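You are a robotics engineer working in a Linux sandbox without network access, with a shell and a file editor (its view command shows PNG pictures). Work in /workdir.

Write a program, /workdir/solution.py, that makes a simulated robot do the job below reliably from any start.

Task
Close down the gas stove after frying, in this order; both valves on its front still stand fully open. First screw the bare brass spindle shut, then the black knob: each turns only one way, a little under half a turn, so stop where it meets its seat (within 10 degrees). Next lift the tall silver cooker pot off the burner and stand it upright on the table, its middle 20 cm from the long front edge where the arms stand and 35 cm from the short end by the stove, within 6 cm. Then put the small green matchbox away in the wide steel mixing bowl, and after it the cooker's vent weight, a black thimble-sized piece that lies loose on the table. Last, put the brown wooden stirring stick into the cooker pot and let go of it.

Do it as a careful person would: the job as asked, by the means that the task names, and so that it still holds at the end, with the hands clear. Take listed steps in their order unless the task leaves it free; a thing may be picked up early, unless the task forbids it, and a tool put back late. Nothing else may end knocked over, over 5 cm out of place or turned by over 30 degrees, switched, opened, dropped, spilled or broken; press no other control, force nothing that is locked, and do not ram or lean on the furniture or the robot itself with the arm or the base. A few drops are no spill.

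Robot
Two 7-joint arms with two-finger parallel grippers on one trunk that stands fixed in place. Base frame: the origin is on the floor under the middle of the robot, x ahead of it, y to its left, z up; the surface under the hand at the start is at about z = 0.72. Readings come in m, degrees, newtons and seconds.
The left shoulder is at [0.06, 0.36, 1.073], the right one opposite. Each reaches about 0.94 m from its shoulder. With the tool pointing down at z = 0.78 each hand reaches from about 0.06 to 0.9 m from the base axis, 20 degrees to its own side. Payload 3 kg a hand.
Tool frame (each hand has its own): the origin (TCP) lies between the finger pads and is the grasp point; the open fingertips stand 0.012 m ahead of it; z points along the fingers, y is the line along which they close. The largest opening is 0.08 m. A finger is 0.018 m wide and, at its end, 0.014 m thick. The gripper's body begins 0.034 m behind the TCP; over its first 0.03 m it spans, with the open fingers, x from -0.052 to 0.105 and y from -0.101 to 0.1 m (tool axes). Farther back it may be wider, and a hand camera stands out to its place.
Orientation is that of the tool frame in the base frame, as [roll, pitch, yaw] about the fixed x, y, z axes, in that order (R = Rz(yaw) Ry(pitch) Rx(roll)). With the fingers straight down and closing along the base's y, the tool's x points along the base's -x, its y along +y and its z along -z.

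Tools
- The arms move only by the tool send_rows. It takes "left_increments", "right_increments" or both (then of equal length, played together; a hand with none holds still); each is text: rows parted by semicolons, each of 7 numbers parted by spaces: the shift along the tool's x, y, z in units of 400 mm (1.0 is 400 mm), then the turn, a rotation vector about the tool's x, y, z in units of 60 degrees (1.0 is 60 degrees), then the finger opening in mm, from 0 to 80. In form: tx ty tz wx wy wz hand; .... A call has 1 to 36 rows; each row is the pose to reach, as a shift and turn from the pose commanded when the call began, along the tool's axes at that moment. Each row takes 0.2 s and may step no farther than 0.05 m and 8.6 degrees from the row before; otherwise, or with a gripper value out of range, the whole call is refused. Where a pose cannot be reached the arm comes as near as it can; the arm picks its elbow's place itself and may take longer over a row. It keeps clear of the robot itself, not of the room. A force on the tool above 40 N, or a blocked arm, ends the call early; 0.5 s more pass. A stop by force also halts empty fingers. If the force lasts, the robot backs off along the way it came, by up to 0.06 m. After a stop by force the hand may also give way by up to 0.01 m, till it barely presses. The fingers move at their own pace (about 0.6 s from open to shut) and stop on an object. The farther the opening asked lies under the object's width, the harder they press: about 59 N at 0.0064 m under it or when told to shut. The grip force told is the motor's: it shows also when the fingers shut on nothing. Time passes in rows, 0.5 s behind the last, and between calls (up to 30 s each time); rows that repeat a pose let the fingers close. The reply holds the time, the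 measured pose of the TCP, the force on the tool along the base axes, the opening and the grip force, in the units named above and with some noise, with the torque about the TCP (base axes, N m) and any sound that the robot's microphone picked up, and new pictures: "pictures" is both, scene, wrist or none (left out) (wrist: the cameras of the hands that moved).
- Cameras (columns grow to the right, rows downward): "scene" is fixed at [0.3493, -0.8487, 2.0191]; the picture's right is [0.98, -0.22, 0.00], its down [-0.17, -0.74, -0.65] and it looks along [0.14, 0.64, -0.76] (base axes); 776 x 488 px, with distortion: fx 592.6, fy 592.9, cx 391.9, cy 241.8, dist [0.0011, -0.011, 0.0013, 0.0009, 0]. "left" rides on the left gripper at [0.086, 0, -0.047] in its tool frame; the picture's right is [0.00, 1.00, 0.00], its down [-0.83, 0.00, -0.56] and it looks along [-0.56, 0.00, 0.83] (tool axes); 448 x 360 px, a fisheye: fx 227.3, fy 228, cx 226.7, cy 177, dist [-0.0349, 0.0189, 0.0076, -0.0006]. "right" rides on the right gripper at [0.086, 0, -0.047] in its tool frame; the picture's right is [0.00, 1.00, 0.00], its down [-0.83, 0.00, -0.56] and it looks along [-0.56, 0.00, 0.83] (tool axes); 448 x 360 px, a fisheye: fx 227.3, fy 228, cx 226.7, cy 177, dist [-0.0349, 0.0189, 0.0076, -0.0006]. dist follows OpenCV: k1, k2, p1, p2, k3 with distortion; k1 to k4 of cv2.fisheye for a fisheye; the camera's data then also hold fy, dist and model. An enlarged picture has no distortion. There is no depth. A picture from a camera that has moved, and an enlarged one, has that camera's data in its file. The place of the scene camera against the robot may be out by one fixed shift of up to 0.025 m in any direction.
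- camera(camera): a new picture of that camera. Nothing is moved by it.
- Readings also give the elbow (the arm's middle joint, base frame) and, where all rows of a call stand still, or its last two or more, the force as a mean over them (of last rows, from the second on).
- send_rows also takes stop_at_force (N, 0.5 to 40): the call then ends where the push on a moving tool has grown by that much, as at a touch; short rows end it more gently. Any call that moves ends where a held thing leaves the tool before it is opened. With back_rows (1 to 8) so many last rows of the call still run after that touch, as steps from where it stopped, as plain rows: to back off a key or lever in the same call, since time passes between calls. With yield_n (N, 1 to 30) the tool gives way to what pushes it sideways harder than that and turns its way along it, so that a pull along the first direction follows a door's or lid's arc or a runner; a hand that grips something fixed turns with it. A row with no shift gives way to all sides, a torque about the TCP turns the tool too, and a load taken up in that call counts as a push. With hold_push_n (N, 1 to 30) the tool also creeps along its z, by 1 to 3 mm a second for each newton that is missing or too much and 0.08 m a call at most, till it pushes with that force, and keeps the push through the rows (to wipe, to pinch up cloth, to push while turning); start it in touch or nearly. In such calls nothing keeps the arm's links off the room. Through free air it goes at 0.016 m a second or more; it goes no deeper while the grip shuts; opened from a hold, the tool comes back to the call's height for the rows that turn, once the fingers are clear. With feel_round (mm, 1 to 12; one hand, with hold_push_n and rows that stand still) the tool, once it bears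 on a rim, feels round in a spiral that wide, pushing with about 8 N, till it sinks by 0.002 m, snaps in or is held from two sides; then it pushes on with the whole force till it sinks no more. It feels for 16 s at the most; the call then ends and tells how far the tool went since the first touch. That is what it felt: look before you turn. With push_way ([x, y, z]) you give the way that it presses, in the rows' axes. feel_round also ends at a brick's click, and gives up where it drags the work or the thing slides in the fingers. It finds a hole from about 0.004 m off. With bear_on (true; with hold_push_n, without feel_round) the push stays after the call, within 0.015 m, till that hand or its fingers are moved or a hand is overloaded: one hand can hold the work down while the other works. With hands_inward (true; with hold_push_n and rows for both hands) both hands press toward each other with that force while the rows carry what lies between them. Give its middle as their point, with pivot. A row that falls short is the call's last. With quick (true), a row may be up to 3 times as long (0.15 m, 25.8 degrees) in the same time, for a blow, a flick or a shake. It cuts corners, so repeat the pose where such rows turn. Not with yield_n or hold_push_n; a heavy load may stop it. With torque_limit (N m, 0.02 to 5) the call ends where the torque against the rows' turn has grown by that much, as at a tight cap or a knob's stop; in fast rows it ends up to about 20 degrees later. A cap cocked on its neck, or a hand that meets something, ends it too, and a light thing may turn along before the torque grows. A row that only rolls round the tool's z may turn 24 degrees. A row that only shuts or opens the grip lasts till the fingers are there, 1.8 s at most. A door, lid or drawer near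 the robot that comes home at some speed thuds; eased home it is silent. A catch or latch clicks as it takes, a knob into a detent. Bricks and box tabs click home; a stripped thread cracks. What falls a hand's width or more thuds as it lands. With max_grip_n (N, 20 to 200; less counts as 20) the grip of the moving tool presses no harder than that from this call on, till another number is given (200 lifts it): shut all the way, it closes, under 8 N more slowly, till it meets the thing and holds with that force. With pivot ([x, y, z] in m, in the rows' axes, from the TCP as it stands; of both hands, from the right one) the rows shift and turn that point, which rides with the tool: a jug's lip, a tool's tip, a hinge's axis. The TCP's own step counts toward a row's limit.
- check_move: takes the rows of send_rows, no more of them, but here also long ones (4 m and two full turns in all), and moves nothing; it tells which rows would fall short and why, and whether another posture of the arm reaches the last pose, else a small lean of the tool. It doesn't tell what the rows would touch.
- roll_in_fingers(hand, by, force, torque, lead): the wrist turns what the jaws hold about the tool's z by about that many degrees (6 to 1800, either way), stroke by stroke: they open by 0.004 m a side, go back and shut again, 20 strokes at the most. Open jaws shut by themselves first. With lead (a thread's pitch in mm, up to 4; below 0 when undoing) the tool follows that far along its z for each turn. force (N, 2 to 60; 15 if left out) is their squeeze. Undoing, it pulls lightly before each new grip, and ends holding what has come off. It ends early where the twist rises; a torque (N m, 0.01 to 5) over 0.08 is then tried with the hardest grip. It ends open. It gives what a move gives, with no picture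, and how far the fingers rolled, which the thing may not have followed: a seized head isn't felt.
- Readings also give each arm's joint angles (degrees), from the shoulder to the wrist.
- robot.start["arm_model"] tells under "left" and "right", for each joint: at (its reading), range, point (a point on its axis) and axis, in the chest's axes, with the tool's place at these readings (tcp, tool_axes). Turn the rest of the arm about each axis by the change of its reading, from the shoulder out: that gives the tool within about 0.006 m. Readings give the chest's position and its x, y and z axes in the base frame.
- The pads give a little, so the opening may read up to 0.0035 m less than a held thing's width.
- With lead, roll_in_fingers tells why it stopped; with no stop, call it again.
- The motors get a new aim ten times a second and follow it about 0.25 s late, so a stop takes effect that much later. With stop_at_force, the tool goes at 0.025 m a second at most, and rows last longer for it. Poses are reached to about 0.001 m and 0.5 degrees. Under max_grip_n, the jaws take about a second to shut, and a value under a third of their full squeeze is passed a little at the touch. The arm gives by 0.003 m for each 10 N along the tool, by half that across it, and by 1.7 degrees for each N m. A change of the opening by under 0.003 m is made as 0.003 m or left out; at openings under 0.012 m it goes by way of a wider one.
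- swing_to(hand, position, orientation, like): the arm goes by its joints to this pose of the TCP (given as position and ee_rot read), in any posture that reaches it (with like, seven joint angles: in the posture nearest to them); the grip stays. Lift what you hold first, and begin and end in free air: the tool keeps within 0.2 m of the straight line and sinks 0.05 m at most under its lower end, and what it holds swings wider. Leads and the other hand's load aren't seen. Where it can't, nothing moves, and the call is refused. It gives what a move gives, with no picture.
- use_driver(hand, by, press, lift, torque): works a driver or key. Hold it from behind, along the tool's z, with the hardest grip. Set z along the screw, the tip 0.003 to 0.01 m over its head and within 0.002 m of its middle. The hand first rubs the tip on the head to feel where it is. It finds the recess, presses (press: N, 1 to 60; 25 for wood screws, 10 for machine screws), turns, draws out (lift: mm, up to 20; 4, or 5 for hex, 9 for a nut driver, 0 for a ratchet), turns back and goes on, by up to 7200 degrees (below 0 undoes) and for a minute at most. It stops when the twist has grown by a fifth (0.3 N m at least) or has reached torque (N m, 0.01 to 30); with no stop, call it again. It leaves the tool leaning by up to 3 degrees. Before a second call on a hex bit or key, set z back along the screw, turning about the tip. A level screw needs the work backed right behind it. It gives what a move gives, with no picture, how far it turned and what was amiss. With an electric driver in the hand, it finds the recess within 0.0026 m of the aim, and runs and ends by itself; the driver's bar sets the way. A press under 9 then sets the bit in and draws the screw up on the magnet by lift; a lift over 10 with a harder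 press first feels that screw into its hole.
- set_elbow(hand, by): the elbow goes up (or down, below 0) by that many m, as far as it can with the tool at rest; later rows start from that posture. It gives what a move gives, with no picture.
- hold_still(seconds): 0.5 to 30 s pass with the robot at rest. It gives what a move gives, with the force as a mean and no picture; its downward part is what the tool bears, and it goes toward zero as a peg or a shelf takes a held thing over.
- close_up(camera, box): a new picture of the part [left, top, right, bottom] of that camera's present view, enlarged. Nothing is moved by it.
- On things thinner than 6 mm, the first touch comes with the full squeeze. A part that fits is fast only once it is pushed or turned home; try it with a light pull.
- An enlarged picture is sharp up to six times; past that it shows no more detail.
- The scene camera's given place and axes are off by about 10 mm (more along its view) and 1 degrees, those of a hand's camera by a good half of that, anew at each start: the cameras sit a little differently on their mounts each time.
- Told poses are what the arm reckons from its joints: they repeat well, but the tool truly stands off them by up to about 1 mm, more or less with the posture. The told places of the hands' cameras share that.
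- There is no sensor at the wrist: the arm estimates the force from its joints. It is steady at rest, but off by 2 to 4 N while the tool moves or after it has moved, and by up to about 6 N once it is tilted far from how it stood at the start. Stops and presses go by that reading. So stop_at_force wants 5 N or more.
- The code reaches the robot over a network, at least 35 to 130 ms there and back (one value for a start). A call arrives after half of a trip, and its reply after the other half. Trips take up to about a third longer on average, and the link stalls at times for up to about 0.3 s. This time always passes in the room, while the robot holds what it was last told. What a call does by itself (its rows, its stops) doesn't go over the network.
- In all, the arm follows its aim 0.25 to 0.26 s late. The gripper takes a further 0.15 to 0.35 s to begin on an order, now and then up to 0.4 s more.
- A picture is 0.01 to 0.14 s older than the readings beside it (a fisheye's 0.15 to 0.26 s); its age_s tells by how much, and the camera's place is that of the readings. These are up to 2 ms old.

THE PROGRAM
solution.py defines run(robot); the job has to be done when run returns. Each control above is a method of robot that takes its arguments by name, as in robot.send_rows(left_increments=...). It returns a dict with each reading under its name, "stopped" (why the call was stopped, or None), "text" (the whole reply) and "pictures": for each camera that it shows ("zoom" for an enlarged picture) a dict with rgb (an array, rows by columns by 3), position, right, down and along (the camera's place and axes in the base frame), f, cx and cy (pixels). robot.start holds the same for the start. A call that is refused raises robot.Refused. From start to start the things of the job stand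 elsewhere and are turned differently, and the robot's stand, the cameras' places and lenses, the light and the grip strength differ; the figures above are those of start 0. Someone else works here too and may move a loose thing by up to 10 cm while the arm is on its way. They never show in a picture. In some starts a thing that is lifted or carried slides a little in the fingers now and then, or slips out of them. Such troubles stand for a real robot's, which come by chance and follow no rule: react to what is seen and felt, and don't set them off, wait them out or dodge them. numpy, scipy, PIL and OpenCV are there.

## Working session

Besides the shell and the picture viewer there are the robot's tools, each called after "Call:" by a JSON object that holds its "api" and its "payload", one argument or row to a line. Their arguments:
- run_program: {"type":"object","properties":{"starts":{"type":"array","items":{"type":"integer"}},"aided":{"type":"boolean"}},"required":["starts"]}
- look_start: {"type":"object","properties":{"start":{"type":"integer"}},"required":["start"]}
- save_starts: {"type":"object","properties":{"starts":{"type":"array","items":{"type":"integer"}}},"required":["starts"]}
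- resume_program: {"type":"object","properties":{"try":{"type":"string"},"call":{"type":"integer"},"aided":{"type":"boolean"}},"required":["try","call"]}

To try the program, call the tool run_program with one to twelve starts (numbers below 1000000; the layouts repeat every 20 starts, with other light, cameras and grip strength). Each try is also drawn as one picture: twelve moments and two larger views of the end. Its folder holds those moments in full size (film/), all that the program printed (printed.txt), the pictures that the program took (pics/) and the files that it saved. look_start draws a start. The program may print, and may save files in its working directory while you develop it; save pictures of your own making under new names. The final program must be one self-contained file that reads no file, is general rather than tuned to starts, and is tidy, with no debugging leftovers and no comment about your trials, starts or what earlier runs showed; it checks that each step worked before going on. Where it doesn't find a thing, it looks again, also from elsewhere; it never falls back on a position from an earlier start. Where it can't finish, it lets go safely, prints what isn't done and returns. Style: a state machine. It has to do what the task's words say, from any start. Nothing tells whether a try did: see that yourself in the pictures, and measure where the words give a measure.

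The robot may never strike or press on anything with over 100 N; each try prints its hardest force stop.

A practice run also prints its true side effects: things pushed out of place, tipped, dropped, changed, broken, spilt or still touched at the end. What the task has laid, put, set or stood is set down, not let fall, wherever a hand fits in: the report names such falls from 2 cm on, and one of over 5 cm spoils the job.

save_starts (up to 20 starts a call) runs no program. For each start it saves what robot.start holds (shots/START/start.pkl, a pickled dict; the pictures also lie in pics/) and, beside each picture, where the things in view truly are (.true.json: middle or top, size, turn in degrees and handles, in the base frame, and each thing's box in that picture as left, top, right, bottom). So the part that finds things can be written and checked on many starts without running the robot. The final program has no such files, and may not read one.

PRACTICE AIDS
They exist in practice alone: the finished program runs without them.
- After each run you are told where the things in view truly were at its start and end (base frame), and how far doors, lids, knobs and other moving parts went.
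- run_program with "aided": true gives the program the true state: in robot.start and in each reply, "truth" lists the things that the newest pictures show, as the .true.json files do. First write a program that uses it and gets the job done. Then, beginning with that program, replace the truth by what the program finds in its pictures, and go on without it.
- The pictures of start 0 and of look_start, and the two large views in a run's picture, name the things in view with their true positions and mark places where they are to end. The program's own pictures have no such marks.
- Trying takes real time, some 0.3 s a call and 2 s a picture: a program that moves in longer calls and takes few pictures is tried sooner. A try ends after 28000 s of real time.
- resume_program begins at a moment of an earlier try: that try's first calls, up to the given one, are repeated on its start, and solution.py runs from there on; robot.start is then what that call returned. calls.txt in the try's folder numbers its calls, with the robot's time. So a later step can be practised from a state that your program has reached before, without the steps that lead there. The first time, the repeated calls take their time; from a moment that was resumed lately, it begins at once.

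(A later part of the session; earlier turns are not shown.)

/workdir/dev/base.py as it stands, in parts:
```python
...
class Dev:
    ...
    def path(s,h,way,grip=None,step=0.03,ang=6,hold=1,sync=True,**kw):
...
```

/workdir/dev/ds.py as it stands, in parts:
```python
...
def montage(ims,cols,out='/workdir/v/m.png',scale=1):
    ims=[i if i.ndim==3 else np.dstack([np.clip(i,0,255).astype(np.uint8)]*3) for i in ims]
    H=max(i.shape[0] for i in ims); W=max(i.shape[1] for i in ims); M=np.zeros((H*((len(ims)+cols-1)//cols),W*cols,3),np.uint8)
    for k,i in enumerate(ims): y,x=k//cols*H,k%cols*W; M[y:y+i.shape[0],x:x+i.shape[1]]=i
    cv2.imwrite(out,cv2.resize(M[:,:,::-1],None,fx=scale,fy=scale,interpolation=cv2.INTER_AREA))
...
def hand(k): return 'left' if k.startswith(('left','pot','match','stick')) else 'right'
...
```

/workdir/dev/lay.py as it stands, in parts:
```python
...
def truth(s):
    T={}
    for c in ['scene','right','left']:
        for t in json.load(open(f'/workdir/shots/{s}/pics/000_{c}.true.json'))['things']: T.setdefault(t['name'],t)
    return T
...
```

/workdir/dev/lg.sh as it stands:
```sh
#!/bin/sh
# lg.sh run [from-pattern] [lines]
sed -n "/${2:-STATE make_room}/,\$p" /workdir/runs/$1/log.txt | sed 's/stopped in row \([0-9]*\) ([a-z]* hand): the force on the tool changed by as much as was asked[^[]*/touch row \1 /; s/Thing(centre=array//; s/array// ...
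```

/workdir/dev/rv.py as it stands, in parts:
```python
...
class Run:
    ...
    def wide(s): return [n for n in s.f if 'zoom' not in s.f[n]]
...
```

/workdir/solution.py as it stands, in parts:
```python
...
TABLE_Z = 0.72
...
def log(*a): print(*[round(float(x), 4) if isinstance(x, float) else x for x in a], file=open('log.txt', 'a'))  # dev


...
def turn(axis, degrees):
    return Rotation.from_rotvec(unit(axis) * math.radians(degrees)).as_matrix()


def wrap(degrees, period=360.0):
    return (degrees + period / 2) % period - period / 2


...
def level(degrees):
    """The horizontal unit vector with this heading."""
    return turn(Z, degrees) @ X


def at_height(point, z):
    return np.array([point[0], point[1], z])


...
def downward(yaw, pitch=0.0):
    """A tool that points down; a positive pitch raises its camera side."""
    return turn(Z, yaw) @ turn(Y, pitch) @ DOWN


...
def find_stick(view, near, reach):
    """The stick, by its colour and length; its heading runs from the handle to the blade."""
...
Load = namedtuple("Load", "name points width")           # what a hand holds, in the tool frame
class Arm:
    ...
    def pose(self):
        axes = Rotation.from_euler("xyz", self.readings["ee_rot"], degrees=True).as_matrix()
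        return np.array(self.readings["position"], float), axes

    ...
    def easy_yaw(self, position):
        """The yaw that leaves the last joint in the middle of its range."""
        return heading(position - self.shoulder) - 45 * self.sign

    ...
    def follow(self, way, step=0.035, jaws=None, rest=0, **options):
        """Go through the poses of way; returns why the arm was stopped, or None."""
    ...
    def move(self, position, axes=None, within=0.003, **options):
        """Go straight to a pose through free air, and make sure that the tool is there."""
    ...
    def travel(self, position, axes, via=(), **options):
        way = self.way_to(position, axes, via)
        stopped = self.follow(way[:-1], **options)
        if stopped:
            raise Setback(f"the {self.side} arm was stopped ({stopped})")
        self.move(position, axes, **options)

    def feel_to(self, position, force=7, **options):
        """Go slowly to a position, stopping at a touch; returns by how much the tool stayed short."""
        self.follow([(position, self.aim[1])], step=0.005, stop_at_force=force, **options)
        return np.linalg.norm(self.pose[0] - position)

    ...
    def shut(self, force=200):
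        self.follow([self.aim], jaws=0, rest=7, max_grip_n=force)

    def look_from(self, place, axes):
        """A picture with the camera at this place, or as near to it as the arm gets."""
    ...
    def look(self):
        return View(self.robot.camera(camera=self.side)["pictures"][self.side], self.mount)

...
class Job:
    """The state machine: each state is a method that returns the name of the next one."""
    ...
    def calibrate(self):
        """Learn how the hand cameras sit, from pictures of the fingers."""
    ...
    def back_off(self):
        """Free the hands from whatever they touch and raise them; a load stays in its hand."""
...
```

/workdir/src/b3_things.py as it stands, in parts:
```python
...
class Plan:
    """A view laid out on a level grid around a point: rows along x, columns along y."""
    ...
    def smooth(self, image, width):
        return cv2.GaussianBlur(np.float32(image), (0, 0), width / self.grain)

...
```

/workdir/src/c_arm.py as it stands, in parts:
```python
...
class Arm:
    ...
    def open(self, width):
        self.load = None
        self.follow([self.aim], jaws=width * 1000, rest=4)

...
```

```bash
cd /workdir; sh dev/lg.sh 020_start12 "STATE knob" 130
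```

```text
STATE knob
valve knob [ 0.6411 -0.0395  0.7938] 0.0007 [160, 160]
knob 160.0 [ 0.6703 -0.0433  0.7878]
  push 145.0 148.0 6.7 13
  push 133.0 134.0 7.0 14
  push 119.0 117.0 6.5 15
  push 102.0 112.0 9.0 18
  push 97.0 93.0 7.9 16
  push 78.0 75.0 7.0 16
  push 60.0 71.0 9.7 20
  push 56.0 50.0 8.3 17
valve knob [ 0.65   -0.0333  0.8053] 0.0001 [62, 62]
knob 62.0 [ 0.671  -0.0431  0.7861]
  push 47.0 45.0 4.4 11
  push 30.0 29.0 4.2 11
  push 14.0 27.0 7.2 16
  push 12.0 18.0 8.5 19
  push 3.0 13.0 10.6 24
  push 0 5 11.7 26
valve knob [ 0.6512 -0.0391  0.8121] 0.0001 [21, 22]
knob 21.5 [ 0.6695 -0.0431  0.7886]
  push 6.5 12.5 6.4 14
  push 0 11 8.9 19
  push 0 8 10.7 22
valve knob [ 0.6507 -0.0389  0.8126] 0.0 [19, 20]
knob 19.5 [ 0.669  -0.0426  0.789 ]
  push 4.5 9.5 6.2 12
  push 0 7 9.7 20
valve knob [ 0.6515 -0.0398  0.8113] 0.0006 [19, 20]
knob 19.5 [ 0.6698 -0.0435  0.7877]
  push 4.5 12.5 6.8 14
  push 0 10 9.0 19
  push 0 8 10.8 22
SETBACK knob the knob is not shut yet
STATE knob
valve knob [ 0.652  -0.0392  0.8122] 0.0002 [19, 20]
knob 19.5 [ 0.6702 -0.0428  0.7885]
  push 4.5 11.5 6.6 11
  push 0 8 8.5 17
  push 0 -2 9.9 18
valve knob [ 0.6515 -0.0433  0.8123] 0.0001 [0, 0]
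knob 0.0 [ 0.6694 -0.0433  0.7881]
STATE make_room
spot left bowl (([ 0.3592, -0.1319,  0.782 ]), 0)
spot left stick (([0.3767, 0.2652, 0.726 ]), 117)
room stick True False 1.1931
grasp stick right [0.3767 0.2652 0.734 ] [(0.0, 'r', True), (0.12, 'l', False), (0.12, 'r', False)] 117 0
spot right stick (([0.3778, 0.2643, 0.726 ]), 117)
down 0.0007 [-1.  -0.6  2.4]
shut 0.02 0.02 [-0.9 -1.4  2.1]
aside stick [ 0.388  -0.4973  0.7368] 60
spot right stick (([ 0.3893, -0.4982,  0.726 ]), 60)
room weight False False 1.1785
STATE pot
pot ([0.8292, 0.3013, 0.98  ]), heading=0.0) [0.71, 0.4, 0.28]
pot up [ 0.8  0.  -8. ] 0.0046
pot down 0.0048 [ 0.9 -0.9 -6.9]
pot down 0.0036 [ 2.2 -1.6 -6.8]
pot down 0.0024 [-0.7 -1.8 -4.8]
pot down 0.0012 [-1.4  0.2 -3.9]
pot down 0.0 [-0.1 -1.6 -7.4]
pot down -0.0012 [-5.4  2.2 13. ]
pot ([0.3713, 0.1178, 0.855 ]), heading=0.0) [0.75, 0.28, 0.17]
STATE matchbox
grasp matchbox left [0.5703 0.2764 0.7359] [(3.02, 'l', True), (4.04, 'l', False), (4.64, 'l', False)] -42 -15
spot left matchbox (([0.5706, 0.2785, 0.735 ]), 138)
down 0.0013 [ 0.2 -2.1  2.4]
shut 0.0357 0.036 [ 0.3 -2.1  2.5]
place matchbox [ 0.3546 -0.1442  0.752 ] [1.69] -105 0
vessel ([ 0.3592, -0.1309,  0.782 ]), heading=0.0) [0.75, 0.19, 0.18]
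lowered 0.003 [-0.3 -0.8  3.2] 0.0357
STATE weight
grasp weight right [ 0.4721 -0.1006  0.7359] [(1.18, 'r', True), (1.23, 'r', False), (1.23, 'r', False)] 15 15
  bore [ 0.4721 -0.0986  0.73  ] [1.37]
spot right weight (([ 0.4701, -0.0998,  0.738 ]), 0)
down 0.0004 [-1.2  0.6  1.1]
shut 0.0177 0.019 [-1.2  0.7  1.1]
place weight [ 0.3648 -0.1058  0.752 ] [1.47] 90 0
vessel ([ 0.3582, -0.1379,  0.782 ]), heading=0.0) [0.72, 0.31, 0.2]
lowered 0.0003 [ 1.1 -1.5  1.7] 0.0177
STATE stick
grasp stick right [ 0.3494 -0.5675  0.734 ] [(0.03, 'r', True), (0.41, 'r', False), (0.41, 'r', False)] 60 0
spot right stick (([ 0.3893, -0.5006,  0.726 ]), 60)
down 0.0008 [-1.7 -1.2  0.9]
shut 0.0154 0.016 [-1.6 -1.5  0.8]
stop right stopped in row 5 (right hand): the held thing left the tool; the commanded pose is now the measured one [ 0.3491 -0.57    0.7744] [-0.8 -1.1 -1.1] 0.0
SETBACK stick the right arm was stopped (stopped in row 5 (right hand): the held thing left the tool; the commanded pose is now the measured one)
STATE stick
grasp stick right [ 0.3494 -0.57    0.734 ] [(0.02, 'r', True), (0.39, 'r', False), (0.41, 'r', False)] 60 0
spot right stick (([ 0.3886, -0.4958,  0.726 ]), 63)
down 0.0003 [ 0.8 -0.7  0.8]
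shut 0.0156 0.016 [ 0.8 -0.8  1.9]
place stick [0.387  0.0584 0.8442] [1.24] 105 36
stop right stopped in row 5 (right hand): the held thing left the tool; the commanded pose is now the measured one [ 0.3531 -0.5667  0.8876] [-1.  -2.6 -1.2] 0.0
SETBACK stick the right arm was stopped (stopped in row 5 (right hand): the held thing left the tool; the commanded pose is now the measured one)
STATE stick
grasp stick right [ 0.3524 -0.5671  0.734 ] [(0.02, 'r', True), (0.41, 'r', False), (0.42, 'r', False)] 63 0
spot right stick (([ 0.3722, -0.5253,  0.726 ]), 59)
grasp stick right [ 0.3316 -0.5942  0.734 ] [(0.02, 'r', True), (0.42, 'r', False), (0.43, 'r', False)] 59 0
spot right stick (([ 0.3706, -0.5281,  0.726 ]), 59)
down 0.0003 [-1.3  0.   0.7]
shut 0.0154 0.016 [-1.1  0.   0.7]
place stick [0.3872 0.0588 0.8443] [1.25] 105 36
stop right stopped in row 4 (right hand): the held thing left the tool; the commanded pose is now the measured one [ 0.3299 -0.596   0.8514] [-0.3 -0.8  0.8] 0.0
SETBACK stick the right arm was stopped (stopped in row 4 (right hand): the held thing left the tool; the commanded pose is now the measured one)
STATE stick
grasp stick right [ 0.3297 -0.5969  0.734 ] [(0.02, 'r', True), (0.42, 'r', False), (0.43, 'r', False)] 59 0
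spot right stick (([ 0.3604, -0.553 ,  0.726 ]), 59)
grasp stick right [ 0.319  -0.6215  0.734 ] [(0.03, 'r', True), (0.41, 'r', False), (0.43, 'r', False)] 59 0
spot right stick (([ 0.3585, -0.5537,  0.726 ]), 59)
down 0.0002 [-1.   0.4  1.9]
shut 0.0154 0.016 [-1.  -0.2  1.2]
place stick [0.3869 0.059  0.8449] [1.25] 105 36
vessel None [0.19, 0.15, 0.14]
SETBACK stick the pot is not seen
STATE stick
place stick [0.3869 0.059  0.8449] [1.25] 105 36
vessel None [0.18, 0.16, 0.14]
SETBACK stick the pot is not seen
STATE stick
place stick [0.3869 0.059  0.8449] [1.25] 105 36
vessel None [0.19, 0.15, 0.14]
SETBACK stick the pot is not seen
stop right touch row 16 [0.3873 0.0595 0.8434] [ 0.7 -2.4  0.2] 0.0152
short right [ 0.24 -0.66  1.18] [-2.4 -0.1 -2.9] 0.5 [-10.6, -49.2, -34.6, 137.1, -25.2, 87.0, -33.2]
```

```bash
cd /workdir; sh dev/lg.sh 020_start8 "STATE stick" 30; sh dev/lg.sh 020_start3 "STATE matchbox" 60 | tail -22; grep -n camera runs/020_start12/calls.txt | tail -22 | tr '\n' ';'; grep -h "spot.*weight" runs/020_start8/log.txt | head -30 | cut -c1-100
```

```text
STATE stick
grasp stick left [0.4464 0.4136 0.734 ] [(0.46, 'l', True), (0.52, 'l', False), (0.68, 'l', False)] 19 0
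spot left stick (([0.5236, 0.4407, 0.726 ]), -161)
down 0.001 [-0.5 -2.4  0.7]
shut 0.023 0.024 [-0.6 -2.6  0.8]
place stick [0.3597 0.2352 0.845 ] [1.25] -75 36
stop left stopped in row 4 (left hand): the held thing left the tool; the commanded pose is now the measured one [0.4469 0.4148 0.8582] [-0.3 -2.2 -1.3] 0.0
SETBACK stick the left arm was stopped (stopped in row 4 (left hand): the held thing left the tool; the commanded pose is now the measured one)
STATE stick
grasp stick left [0.4478 0.415  0.734 ] [(0.46, 'l', True), (0.52, 'l', False), (0.69, 'l', False)] 19 0
spot left stick (([0.4916, 0.4686, 0.726 ]), -166)
grasp stick left [0.4141 0.4487 0.734 ] [(0.21, 'l', True), (0.51, 'l', False), (0.59, 'l', False)] 14 0
spot left stick (([0.4886, 0.4685, 0.726 ]), -165)
down 0.0007 [ 0.7 -2.  -0.7]
shut 0.023 0.024 [ 0.7 -2.  -0.7]
place stick [0.3596 0.2346 0.8443] [1.25] -75 36
vessel None [0.17, 0.16, 0.13]
SETBACK stick the pot is not seen
STATE stick
place stick [0.3596 0.2346 0.8443] [1.25] -75 36
vessel None [0.17, 0.15, 0.13]
SETBACK stick the pot is not seen
STATE stick
place stick [0.3596 0.2346 0.8443] [1.25] -75 36
vessel None [0.17, 0.15, 0.14]
SETBACK stick the pot is not seen
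STATE stick
place stick [0.3596 0.2346 0.8443] [1.25] -75 36
vessel None [0.17, 0.16, 0.13]
SETBACK stick the pot is not seen
vessel None [0.2, 0.2, 0.18]
SETBACK matchbox the bowl is not seen
STATE matchbox
place matchbox [0.4485 0.5915 0.752 ] [1.81] -15 0
vessel None [0.22, 0.2, 0.18]
SETBACK matchbox the bowl is not seen
STATE matchbox
place matchbox [0.4485 0.5915 0.752 ] [1.81] -15 0
vessel None [0.2, 0.2, 0.18]
SETBACK matchbox the bowl is not seen
STATE matchbox
place matchbox [0.4485 0.5915 0.752 ] [1.81] -15 0
vessel None [0.22, 0.21, 0.18]
SETBACK matchbox the bowl is not seen
STATE matchbox
place matchbox [0.4485 0.5915 0.752 ] [1.81] -15 0
vessel None [0.21, 0.2, 0.18]
SETBACK matchbox the bowl is not seen
STATE matchbox
place matchbox [0.4485 0.5915 0.752 ] [1.81] -15 0
vessel None [0.22, 0.21, 0.18]
SETBACK matchbox the bowl is not seen
252:252 409.6 s camera;259:259 422.1 s camera;263:263 427.4 s camera;267:267 434.4 s camera;271:271 440.2 s camera;276:276 449.0 s camera;281:281 453.4 s camera;284:284 459.2 s camera;292:292 470.5 s camera;295:295 476.2 s camera;299:299 482.8 s camera;305:305 488.4 s camera;308:308 489.3 s camera;311:311 495.2 s camera;315:315 501.9 s camera;321:321 508.1 s camera;324:324 509.1 s camera;327:327 514.7 s camera;331:331 521.2 s camera;336:336 531.9 s camera;341:341 537.0 s camera;346:346 542.2 s camera;spot left weight (array([0.2219, 0.1996, 0.738 ]), 0)
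spot right weight (array([0.2589, 0.1386, 0.738 ]), 0)
spot left weight (array([0.2535, 0.0786, 0.738 ]), 0)
spot right weight (array([0.2743, 0.0002, 0.738 ]), 0)
spot left weight (array([0.2643, 0.0752, 0.738 ]), 0)
spot right weight (array([0.2187, 0.1494, 0.738 ]), 0)
spot right weight (array([0.2153, 0.293 , 0.738 ]), 0)
spot right weight (array([0.2197, 0.3534, 0.738 ]), 0)
spot right weight (array([0.2635, 0.4532, 0.738 ]), 0)
spot left weight (array([0.2017, 0.337 , 0.738 ]), 0)
spot right weight (array([0.2357, 0.2298, 0.738 ]), 0)
spot right weight (array([0.2579, 0.1478, 0.738 ]), 0)
spot left weight (array([0.2739, 0.2908, 0.738 ]), 0)
spot right weight (array([0.2729, 0.1836, 0.738 ]), 0)
spot right weight (array([0.2357, 0.0484, 0.738 ]), 0)
spot right weight (array([ 0.2595, -0.0738,  0.738 ]), 0)
spot right weight None
spot left weight (array([ 0.6423, -0.0488,  0.738 ]), 0)
spot left weight None
spot left weight (array([0.2211, 0.2112, 0.738 ]), 0)
spot left weight (array([0.2531, 0.1138, 0.738 ]), 0)
spot left weight (array([ 0.6821, -0.042 ,  0.738 ]), 0)
spot left weight None
spot left weight (array([0.2285, 0.2016, 0.738 ]), 0)
spot left weight (array([0.2227, 0.1622, 0.738 ]), 0)
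spot right weight (array([0.2065, 0.0006, 0.738 ]), 0)
spot right weight (array([ 0.2539, -0.1098,  0.738 ]), 0)
spot left weight (array([ 0.1821, -0.1788,  0.738 ]), 0)
spot left weight (array([ 0.2579, -0.1548,  0.738 ]), 0)
spot left weight (array([ 0.2867, -0.2876,  0.738 ]), 0)
```

```bash
cd /workdir; cat > /tmp/a.py <<'E'
exec(open('/workdir/dev/rv.py').read())
R=Run('020_start12')
w=R.wide(); print(w[-20:])
montage([R[n].rgb for n in w[-17:-1]],4)
E
python3 /tmp/a.py
```

```text
[303, 307, 311, 317, 322, 325, 334, 337, 341, 347, 350, 354, 358, 364, 367, 370, 374, 380, 385, 390]
```

View /workdir/v/m.png

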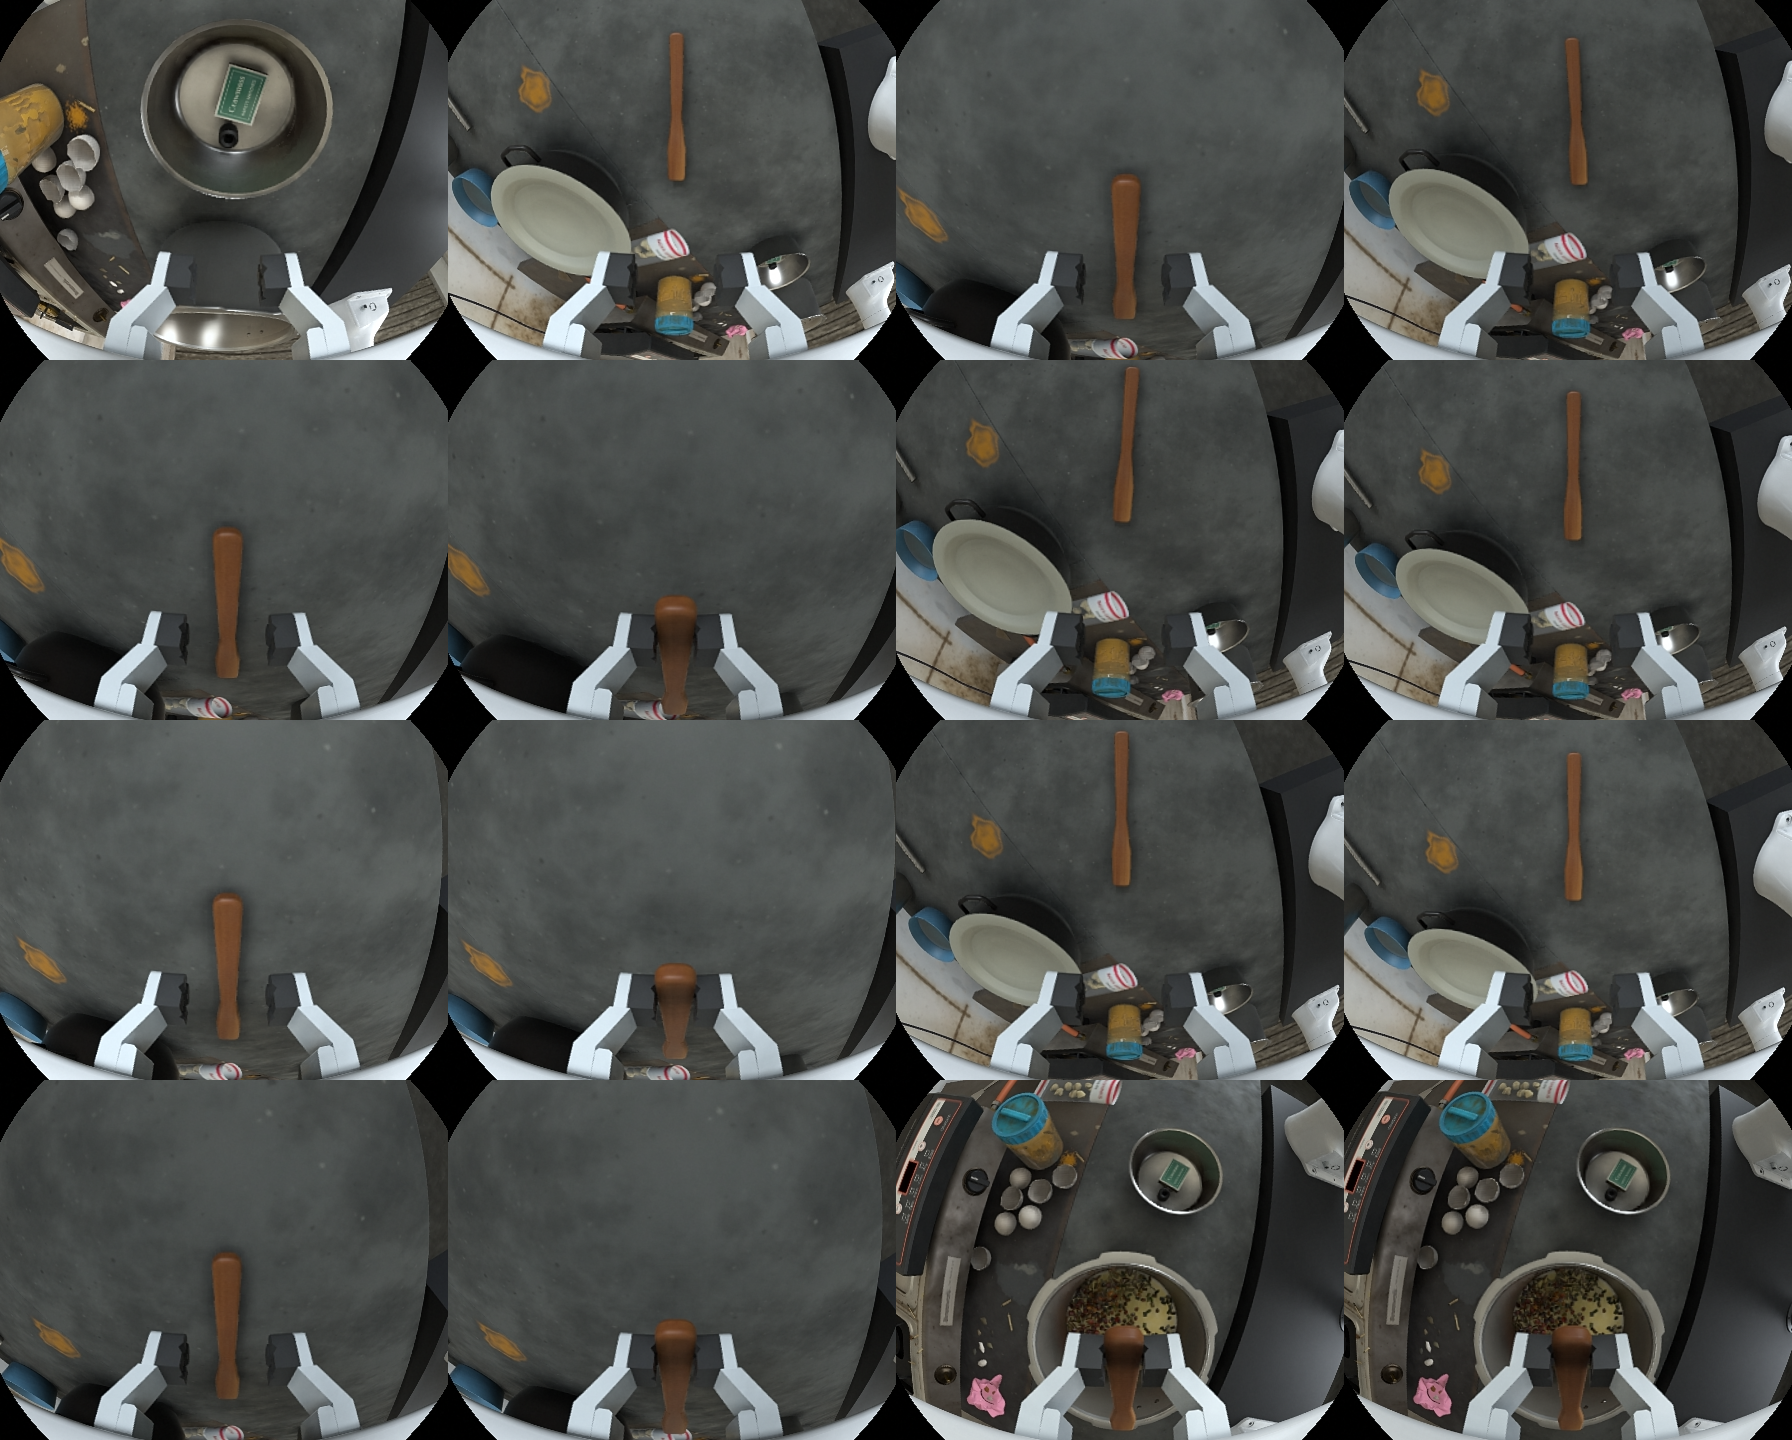

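```bash
cd /workdir; cat > dev/e10.py <<'E'

def run(robot):
    J=Job(robot); J.calibrate(); arm=J.left
    near=np.array([0.36,0.28,0.726])
    def tip():
        v=arm.look(); rgb=v.rgb.astype(float); m=(rgb[...,0]>1.35*rgb[...,1])&(rgb[...,1]>1.1*rgb[...,2])&(rgb[...,0]>50)
        r=np.where(m[:,205:250].sum(1)>4)[0]
        return (r.min(),r.max()) if len(r) else None
    for along,clear,force in [(-.08,.002,200),(-.08,.0003,200),(-.08,.0003,30),(-.055,.0003,200),(-.055,.0003,30),(.08,.0003,200),(.055,.0003,200),(-.055,.002,200),(-.08,.002,30),(-.03,.0003,200)]:
        try:
            s=find_stick(arm.look_from(near+[-0.1,0,0.3],downward(0,10)),near,0.15); near=s.centre
            yaw=wrap(s.heading-arm.easy_yaw(near),180)+arm.easy_yaw(near)
            axes=downward(yaw); p=at_height(s.centre+level(s.heading)*along,TABLE_Z+0.012)
            arm.travel(p+Z*0.02,axes,jaws=40)
            arm.feel_to(p+Z*0.003,force=9)
            fs=[]
            for k in range(8):
                arm.follow([(p+Z*(0.002-0.0007*k),axes)],rest=2); fs.append((round((arm.pose[0][2]-p[2])*1000,1),round(arm.force[2],1)))
                if arm.force[2]>6: break
            z=arm.pose[0][2]
            arm.follow([(at_height(p,z+clear),axes)],rest=1)
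            arm.shut(force); o=arm.opening; t0=tip(); pp=arm.aim[0]
            arm.load=Load('stick',np.zeros((1,3)),0.016)
            arm.move(pp+Z*0.04,step=0.008); t1=tip()
            arm.move(pp+Z*0.2); t2=tip()
            arm.move(pp+Z*0.2+Y*-0.2,turn(Z,40)@axes); arm.move(pp+Z*0.2,axes); robot.hold_still(seconds=10); t3=tip()
            log(along,clear,force,'yaw',round(yaw-s.heading),fs,'open',o,arm.opening,t0,t1,t2,t3)
            arm.move(pp+Z*0.02,step=0.02); arm.feel_to(pp,force=9); arm.open(0.04); arm.move(pp+Z*0.15)
        except Setback as e:
            log(along,clear,force,fs,o,'FAIL',arm.pose[0][2],t0,t1); J.back_off(); arm.load=None
E
cat src/*.py dev/e10.py > solution.py
```

```text
(no output)
```

Call:
{"api": "run_program", "payload": {
  "starts": [0,3]
}}

```text
start 0: the program crashed; ended at 19 s after 16 calls; force stops 0; side effects: none; picture: runs/021_start0/film.png
truly, at the start (base frame, m): black gas knob middle [0.661, -0.092, 0.795], turned to 160.0 degrees (shut 0.0, open 160.0); pressure cooker pot middle [0.833, 0.253, 0.913], turned -90.0 degrees; cooking table top [0.535, -0.316, 0.72], turned -90.0 degrees; matchbox middle [0.572, 0.228, 0.727], turned -42.0 degrees; steel mixing bowl middle [0.272, -0.136, 0.751], turned 73.0 degrees; cooker vent weight middle [0.279, -0.287, 0.729], turned 101.0 degrees; wooden stirring stick middle [0.303, 0.286, 0.724], turned 175.0 degrees; plus key middle [0.703, -0.107, 0.9], slid to -0.0 (shut 0.0, open 0.002); power key middle [0.694, -0.147, 0.898], slid to -0.0 (shut 0.0, open 0.002); minus key middle [0.709, -0.017, 0.9], slid to -0.0 (shut 0.0, open 0.002); blue jar lid middle [0.598, -0.189, 0.838], turned -90.0 degrees; egg middle [0.824, -0.102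, 0.927], turned 169.0 degrees; egg middle [0.83, -0.048, 0.927], turned 22.0 degrees
truly, at the end (base frame, m): black gas knob middle [0.661, -0.092, 0.795], turned to 160.0 degrees (shut 0.0, open 160.0); pressure cooker pot middle [0.833, 0.253, 0.913], turned -90.0 degrees; cooking table top [0.535, -0.316, 0.72], turned -90.0 degrees; matchbox middle [0.572, 0.228, 0.727], turned -42.0 degrees; steel mixing bowl middle [0.272, -0.136, 0.751], turned 73.0 degrees; cooker vent weight middle [0.279, -0.287, 0.729], turned 101.0 degrees; wooden stirring stick middle [0.303, 0.286, 0.724], turned 175.0 degrees; matchbox tray middle [0.572, 0.228, 0.726], slid to 0.0 (shut 0.0, open 0.036); onion peel middle [0.583, 0.312, 0.722], turned 0.0 degrees; bunched plastic bag middle [0.598, 0.32, 0.734]; eggshell piece middle [0.623, 0.248, 0.722], turned -130.0 degrees
truly, parts that move: black gas knob turns from 0 (shut) to 160 (open) degrees: 160 at the start, 160 to 160 on the way, 160 at the end; plus key slides from 0 (shut) to 2 (open) mm: -0 at the start, -0 to -0 on the way, -0 at the end; power key slides from 0 (shut) to 2 (open) mm: -0 at the start, -0 to -0 on the way, -0 at the end; minus key slides from 0 (shut) to 2 (open) mm: -0 at the start, -0 to -0 on the way, -0 at the end; brass gas spindle turns from 0 (shut) to 160 (open) degrees: 160 at the start, 160 to 160 on the way, 160 at the end; matchbox tray slides from 0 (shut) to 36 (open) mm: 0 at the start, 0 to 0 on the way, 0 at the end
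Traceback (most recent call last):
  File "solution.py", line 1408, in run
    arm.travel(p+Z*0.02,axes,jaws=40)
    ~~~~~~~~~~^^^^^^^^^^^^^^^^^^^^^^^
  File "solution.py", line 713, in travel
    self.move(position, axes, **options)
    ~~~~~~~~~^^^^^^^^^^^^^^^^^^^^^^^^^^^
  File "solution.py", line 695, in move
    raise Setback(f"the {self.side} arm does not reach {np.round(goal[0], 2)}")
<run_path>.Setback: the left arm does not reach [0.22 0.29 0.75]

During handling of the above exception, another exception occurred:

Traceback (most recent call last):
  File "solution.py", line 1424, in run
    log(along,clear,force,fs,o,'FAIL',arm.pose[0][2],t0,t1); J.back_off(); arm.load=None
                          ^^
UnboundLocalError: cannot access local variable 'fs' where it is not associated with a value

start 3: the program ran to its end; ended at 377 s after 236 calls; force stops 0; side effects: none; picture: runs/021_start3/film.png
truly, at the start (base frame, m): brass gas spindle middle [0.661, 0.272, 0.795], turned to 160.0 degrees (shut 0.0, open 160.0); black gas knob middle [0.661, -0.092, 0.795], turned to 160.0 degrees (shut 0.0, open 160.0); pressure cooker pot middle [0.833, 0.253, 0.913], turned -90.0 degrees; cooking table top [0.535, -0.316, 0.72], turned -90.0 degrees; matchbox middle [0.572, 0.228, 0.727], turned -42.0 degrees; steel mixing bowl middle [0.342, -0.322, 0.751], turned -109.0 degrees; cooker vent weight middle [0.477, -0.345, 0.729], turned -28.0 degrees; wooden stirring stick middle [0.388, 0.252, 0.724], turned 8.0 degrees; power key middle [0.694, -0.147, 0.898], slid to -0.0 (shut 0.0, open 0.002); plus key middle [0.703, -0.107, 0.9], slid to -0.0 (shut 0.0, open 0.002); blue jar lid middle [0.598, -0.189, 0.838], turned -90.0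 degrees; minus key middle [0.709, -0.017, 0.9], slid to -0.0 (shut 0.0, open 0.002); egg middle [0.823, -0.102, 0.927], turned 169.0 degrees; egg middle [0.83, -0.048, 0.927], turned 22.0 degrees; turmeric jar middle [0.598, -0.189, 0.781], turned -90.0 degrees
truly, at the end (base frame, m): brass gas spindle middle [0.661, 0.272, 0.795], turned to 160.0 degrees (shut 0.0, open 160.0); black gas knob middle [0.661, -0.092, 0.795], turned to 160.0 degrees (shut 0.0, open 160.0); pressure cooker pot middle [0.833, 0.253, 0.913], turned -90.0 degrees; cooking table top [0.535, -0.316, 0.72], turned -90.0 degrees; matchbox middle [0.572, 0.228, 0.727], turned -42.0 degrees; steel mixing bowl middle [0.342, -0.322, 0.751], turned -109.0 degrees; cooker vent weight middle [0.477, -0.345, 0.729], turned -28.0 degrees; wooden stirring stick middle [0.334, 0.289, 0.724], turned 0.0 degrees; onion peel middle [0.583, 0.312, 0.722], turned 0.0 degrees; bunched plastic bag middle [0.598, 0.32, 0.734]; eggshell piece middle [0.598, 0.333, 0.722], turned -140.0 degrees; onion peel middle [0.609, 0.309, 0.722], turned -70.0 degrees; spent match middle [0.569, 0.13, 0.721], turned -67.0 degrees; dry peel flake middle [0.607, 0.198, 0.721], turned -10.0 degrees; eggshell piece middle [0.623, 0.248, 0.722], turned -130.0 degrees; eggshell piece middle [0.628, 0.212, 0.722], turned -70.0 degrees
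truly, parts that move: brass gas spindle turns from 0 (shut) to 160 (open) degrees: 160 at the start, 160 to 160 on the way, 160 at the end; black gas knob turns from 0 (shut) to 160 (open) degrees: 160 at the start, 160 to 160 on the way, 160 at the end; power key slides from 0 (shut) to 2 (open) mm: -0 at the start, -0 to -0 on the way, -0 at the end; plus key slides from 0 (shut) to 2 (open) mm: -0 at the start, -0 to -0 on the way, -0 at the end; minus key slides from 0 (shut) to 2 (open) mm: -0 at the start, -0 to -0 on the way, -0 at the end; matchbox tray slides from 0 (shut) to 36 (open) mm: 0 at the start, 0 to 0 on the way, 0 at the end
```

```bash
cd /workdir; cat runs/021_start*/log.txt | cut -c1-250
```

```text
short left [0.2236 0.2942 0.752 ] [ 51.2  -6.5 185.5] 5.2 [-39.3, -98.8, 70.4, 173.8, 69.0, 104.6, -37.4]
short left [0.2236 0.2942 0.752 ] [ 51.2  -6.5 183.6] 5.2 [-39.1, -98.6, 70.9, 174.0, 69.5, 104.4, -37.3]
short left [0.2236 0.2942 0.752 ] [ 52.5  -6.7 181.6] 5.6 [-39.6, -98.0, 71.5, 173.6, 69.7, 104.2, -37.5]
-0.08 0.002 200 yaw 180 [(1.7, 0.4), (1.7, 0.2), (0.7, 0.3), (0.5, 2.2), (0.5, 2.5), (0.5, 5.8), (0.5, 8.6)] open 0.0 0.0 None None (199, 204) (199, 204)
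-0.08 0.0003 200 yaw 180 [(2.4, -0.6), (1.3, -0.1), (0.6, 0.9), (0.6, 0.8), (0.6, 2.9), (0.6, 6.0), (0.6, 9.0)] open 0.0156 0.0156 (0, 283) (0, 283) (0, 283) (0, 283)
-0.08 0.0003 30 yaw 180 [(2.1, 0.4), (1.3, 0.6), (1.3, 0.6), (0.4, 1.1), (0.4, 2.7), (0.4, 5.8), (0.4, 8.8)] open 0.0159 0.0159 (0, 281) (0, 281) (0, 281) (0, 281)
-0.055 0.0003 200 yaw 180 [(2.0, 0.0), (1.2, 0.0), (0.8, 0.2), (0.5, 2.3), (0.5, 3.2), (0.4, 6.1)] open 0.0172 0.0172 (0, 299) (0, 299) (0, 299) (0, 299)
-0.055 0.0003 30 yaw 180 [(2.2, 0.8), (1.1, 0.9), (1.1, 0.8), (0.5, 0.8), (0.5, 2.7), (0.4, 5.5), (0.4, 9.1)] open 0.0174 0.0174 (0, 300) (0, 300) (0, 299) (0, 299)
short left [0.2552 0.2925 0.752 ] [ 24.8   0.5 179. ] 4.4 [-40.9, -98.7, 72.5, 173.8, 71.0, 104.1, -35.0]
short left [0.2552 0.2925 0.752 ] [ 25.    0.5 175.3] 4.8 [-41.0, -98.2, 73.3, 173.7, 71.5, 103.8, -35.0]
short left [0.2552 0.2925 0.752 ] [ 25.7   0.  172.3] 4.7 [-41.1, -98.7, 74.4, 173.7, 72.6, 104.2, -35.0]
0.08 0.0003 200 [(2.2, 0.8), (1.1, 0.9), (1.1, 0.8), (0.5, 0.8), (0.5, 2.7), (0.4, 5.5), (0.4, 9.1)] 0.0174 FAIL 0.9243 (0, 300) (0, 300)
short left [0.2817 0.2937 0.752 ] [  7.8  -0.2 176.1] 2.2 [-41.0, -98.2, 73.8, 173.9, 73.5, 101.8, -34.1]
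short left [0.2817 0.2937 0.752 ] [  9.9  -0.8 167.1] 2.7 [-41.1, -98.6, 76.7, 173.6, 75.7, 101.9, -34.0]
short left [0.2817 0.2937 0.752 ] [ 11.   -1.3 161.8] 2.7 [-41.0, -98.7, 78.2, 173.7, 77.3, 101.7, -34.0]
0.055 0.0003 200 [(2.2, 0.8), (1.1, 0.9), (1.1, 0.8), (0.5, 0.8), (0.5, 2.7), (0.4, 5.5), (0.4, 9.1)] 0.0174 FAIL 0.9138 (0, 300) (0, 300)
-0.055 0.002 200 yaw 180 [(2.0, 0.7), (1.1, 0.0), (0.2, 1.6), (0.2, 1.4), (0.2, 3.1), (0.2, 6.0), (0.2, 9.2)] open 0.0172 0.0172 (0, 297) (0, 297) (0, 297) (0, 297)
-0.08 0.002 30 yaw 180 [(1.6, 0.6), (1.6, 0.3), (0.5, 1.1), (0.4, 3.5), (0.3, 6.5)] open 0.0159 0.0159 (0, 278) (0, 278) (0, 278) (0, 278)
-0.03 0.0003 200 yaw 180 [(1.9, -0.5), (1.0, 0.8), (0.5, 0.4), (0.5, 2.9), (0.5, 3.1), (0.4, 6.3)] open 0.0185 0.0185 (0, 313) (0, 314) (0, 313) (0, 313)
```

```bash
cd /workdir; grep -h -E "^corner" runs/020_start*/log.txt | cut -c1-200; grep -h "spot.*bowl" runs/020_start3/log.txt; cat > /tmp/a.py <<'E'
exec(open('/workdir/dev/rv.py').read())
ims=[]
R=Run('020_start8'); w=R.wide(); ims+=[R[n].rgb for n in (w[2],w[4])]; 
R=Run('020_start3'); w=R.wide(); print(w); ims+=[R[n].rgb for n in (w[2],w[4])]
montage(ims,2)
E
python3 /tmp/a.py
```

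```text
corner [0.174  0.4239 0.72  ] {'spindle': array([0.676, 0.282, 0.792]), 'knob': array([ 0.676, -0.096,  0.792])}
corner [0.1773 0.4728 0.72  ] {'spindle': array([0.678, 0.332, 0.792]), 'knob': array([ 0.67 , -0.046,  0.792])}
corner [0.1834 0.4254 0.72  ] {'spindle': array([0.676, 0.282, 0.792]), 'knob': array([ 0.676, -0.09 ,  0.792])}
corner [0.1795 0.5253 0.72  ] {'spindle': array([0.782, 0.382, 0.792]), 'knob': array([0.77 , 0.008, 0.792])}
spot left bowl (array([0.4199, 0.5989, 0.782 ]), 0)
spot left bowl (array([0.4304, 0.6031, 0.782 ]), 0)
spot left bowl (array([0.4262, 0.5632, 0.782 ]), 0)
spot left bowl (array([0.4577, 0.5884, 0.782 ]), 0)
[4, 10, 14, 17, 21, 23, 25, 31, 33, 37, 40, 42, 48, 51, 56, 64, 73, 82, 90, 99, 107, 115, 118, 134, 137, 162, 165, 171, 173, 182, 186, 188, 209, 213, 216, 221, 225, 231, 236, 241, 246, 252]
```

View /workdir/v/m.png

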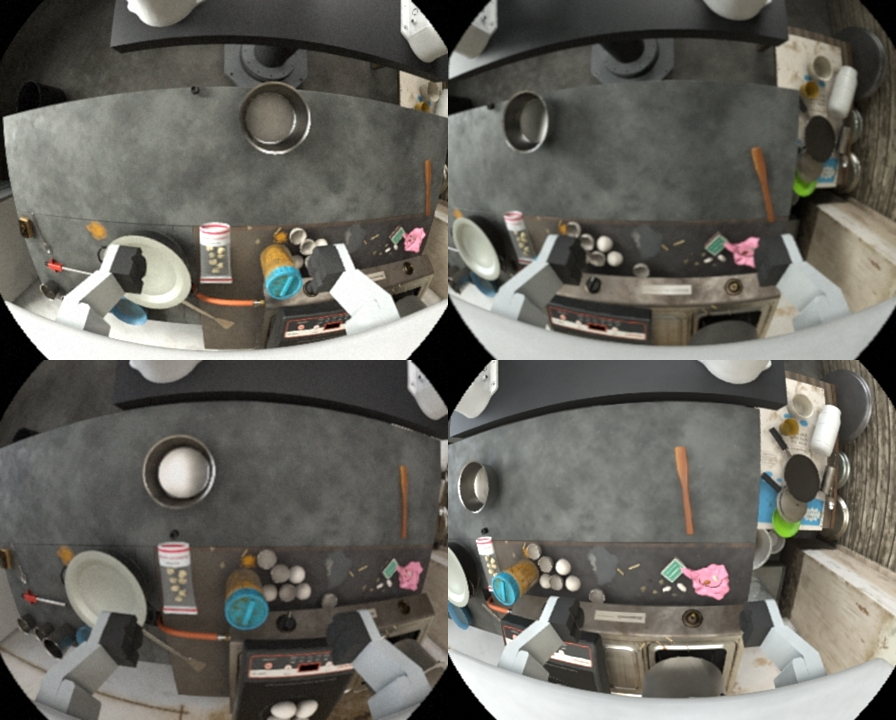

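```bash
cd /workdir; cat dev/ds.py | head -50; cat dev/t7.py
```

```text
import glob,pickle,sys,os
exec(''.join(open(f).read() for f in sorted(glob.glob('/workdir/src/[ab]*.py'))))
np.set_printoptions(precision=4, suppress=True, linewidth=170)
def mk(d,mount=np.zeros(6)):
    v=View.__new__(View); v.__dict__.update(d); v.gray=cv2.cvtColor(v.rgb,cv2.COLOR_RGB2GRAY).astype(np.float32); v.told=(d['position'],d['axes']); v.place(*v.told,mount); return v
def sets():
    for f in sorted(glob.glob('/workdir/runs/01[3-9]_*/data.pkl')):
        yield f.split('/')[-2],pickle.load(open(f,'rb'))
def montage(ims,cols,out='/workdir/v/m.png',scale=1):
    ims=[i if i.ndim==3 else np.dstack([np.clip(i,0,255).astype(np.uint8)]*3) for i in ims]
    H=max(i.shape[0] for i in ims); W=max(i.shape[1] for i in ims); M=np.zeros((H*((len(ims)+cols-1)//cols),W*cols,3),np.uint8)
    for k,i in enumerate(ims): y,x=k//cols*H,k%cols*W; M[y:y+i.shape[0],x:x+i.shape[1]]=i
    cv2.imwrite(out,cv2.resize(M[:,:,::-1],None,fx=scale,fy=scale,interpolation=cv2.INTER_AREA))
def mounts(n,d):
    f=f'/workdir/v/mount_{n}.pkl'
    if not os.path.exists(f): pickle.dump({h:fit_mount({s:mk(d[f'{h}_f80_{s}']) for s in(-1,1)}) for h in('left','right')},open(f,'wb'))
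    return pickle.load(open(f,'rb'))
def hand(k): return 'left' if k.startswith(('left','pot','match','stick')) else 'right'
def views():
    for n,d in sets():
        M=mounts(n,d); yield n,d,{k:mk(d[k],M[hand(k)]) for k in d if k not in('off','truth')}
exec(open('/workdir/dev/ds.py').read())
import time
def err(t,T,per=None):
    if t is None: return None
    e=tuple(((t.centre[:2]-T['centre'][:2])*1000).round(1).tolist())
    return e+((round(wrap(t.heading-T['yaw'],per),1),) if per else ())
for n,d,V in views():
    T=d['truth']; off=d['off'].round(2); t0=time.time(); mid=np.array([0.42,-0.05,0.72]); RE=(0.3,0.6)
    print('==',n,'corner',find_table_corner(V['left_s0'])-off-[.183,.423,.72])
    print(' valves',[((l-off-[.671,.272,.788]).round(3)[:2],(r-off-[.671,-.092,.788]).round(3)[:2]) for l,r in find_valves([V['left_s1'],V['right_s1']])])
    c=np.array([.833,.253,.98])+off
    for k in('pot','potz'): print(' ',k,err(find_pot(V[k],c+[.03,.02,0],0.12),T['pressure cooker pot']),find_rim.score,end='')
    print()
    for k in('left_s0','right_s0','bowl','bowlz'): print(' ',k,err(find_bowl(V[k],*((mid,RE) if '_s' in k else (T['steel mixing bowl']['centre'],0.11))),T['steel mixing bowl']),find_rim.score,end='')
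    print()
    for k in('left_s0','left_s1','matchbox','matchboxz'): find_matchbox.size=0;print(' ',k,err(find_matchbox(V[k],*((mid,RE) if '_s' in k else (T['matchbox']['centre'],0.11))),T['matchbox'],180),find_matchbox.size,end='')
    print()
    for k in('left_s0','right_s0','stick'): find_stick.size=0;print(' ',k,err(find_stick(V[k],*((mid,RE) if '_s' in k else (T['wooden stirring stick']['centre'],0.11))),T['wooden stirring stick'],360),*find_stick.size,end='')
    print()
    if 'cooker vent weight' in T:
        W=T['cooker vent weight']
        for k in('left_s0','right_s0','weight'):
            if k in V: print('  ',k,[(int(apart(p,W['centre'])*1000),round(float(s),2)) for p,s in dark_spots(V[k],mid,RE)[:6]])
        for k in('weight','weightz'):
            if k in V: print('  ',k,err(find_weight(V[k],W['centre'],0.03),W),find_weight.score)
    print(round(time.time()-t0,1))
```

```bash
cd /workdir; cat > /tmp/a.py <<'E'
exec(open('/workdir/dev/rv.py').read())
sys.path.insert(0,'/workdir/dev'); from lay import truth
for d in sorted(glob.glob('/workdir/runs/019_*')+glob.glob('/workdir/runs/020_*')):
    s=int(d.split('start')[1]); R=Run(d); w=R.wide(); T=truth(s%20); fx=T['cooking table']['top'][0]-.352
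    for n in (w[2],w[4]):
        view=R[n]; plan=Plan(view, at_height(view.position, TABLE_Z), 0.45, 0.002)
        xs, ys = plan.points[:, 0, 0], plan.points[0, :, 1]
        L=plan.smooth(plan.light,0.002); step=np.roll(L,-3,0)-np.roll(L,3,0)
        cols=(ys>-0.45)&(ys<0.35)&(abs(ys-view.position[1])<0.35)
        prof=np.median(step[:,cols],axis=1); rows=(xs<0.44)&(xs>0.1)
        pk=[(round(x,3),round(p,2)) for x,p,m in zip(xs[rows],prof[rows],maximum_filter(abs(prof),7)[rows]) if abs(p)==m and m>0.025]
        print(s,round(fx,3),R.hand[n],pk[::-1])
E
python3 /tmp/a.py
```

```text
0 0.183 right [(0.419, 0.03), (0.249, 0.03), (0.199, 0.13), (0.175, 1.52), (0.153, -1.14), (0.123, -0.03), (0.101, -0.04)]
0 0.183 left [(0.417, 0.03), (0.253, 0.03), (0.193, 0.18), (0.175, 1.15), (0.153, -1.04)]
11 0.233 right [(0.43, 0.03), (0.368, -0.04), (0.274, -0.04), (0.23, 0.36), (0.178, 0.74), (0.156, -0.72)]
11 0.233 left [(0.43, 0.03), (0.23, 0.27), (0.178, 0.8), (0.154, -0.78)]
17 0.233 right [(0.369, -0.03), (0.229, 0.49), (0.205, -0.03), (0.179, 0.69), (0.153, -0.78)]
17 0.233 left [(0.385, -0.03), (0.231, 0.43), (0.179, 0.66), (0.157, -0.77)]
0 0.183 right [(0.419, 0.03), (0.277, -0.03), (0.247, 0.03), (0.197, 0.13), (0.175, 1.51), (0.153, -1.14), (0.123, -0.03), (0.101, -0.04)]
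0 0.183 left [(0.414, 0.04), (0.194, 0.2), (0.174, 1.18), (0.154, -1.07)]
12 0.183 right [(0.311, -0.03), (0.303, -0.03), (0.193, 0.04), (0.175, 1.37), (0.149, -0.7)]
12 0.183 left [(0.427, 0.06), (0.347, -0.03), (0.307, -0.03), (0.253, 0.03), (0.235, 0.03), (0.219, 0.03), (0.199, 0.04), (0.179, 1.22), (0.155, -0.74)]
3 0.183 right [(0.407, 0.03), (0.315, 0.03), (0.277, -0.03), (0.177, 1.39), (0.153, -0.9)]
3 0.183 left [(0.183, 1.26), (0.161, -0.91)]
8 0.283 right [(0.279, 0.3), (0.177, 1.04), (0.155, -1.02), (0.105, -0.03)]
8 0.283 left [(0.421, 0.03), (0.359, 0.03), (0.311, -0.04), (0.297, -0.03), (0.279, 0.16), (0.203, 0.03), (0.179, 1.07), (0.157, -0.89), (0.105, -0.03)]
```

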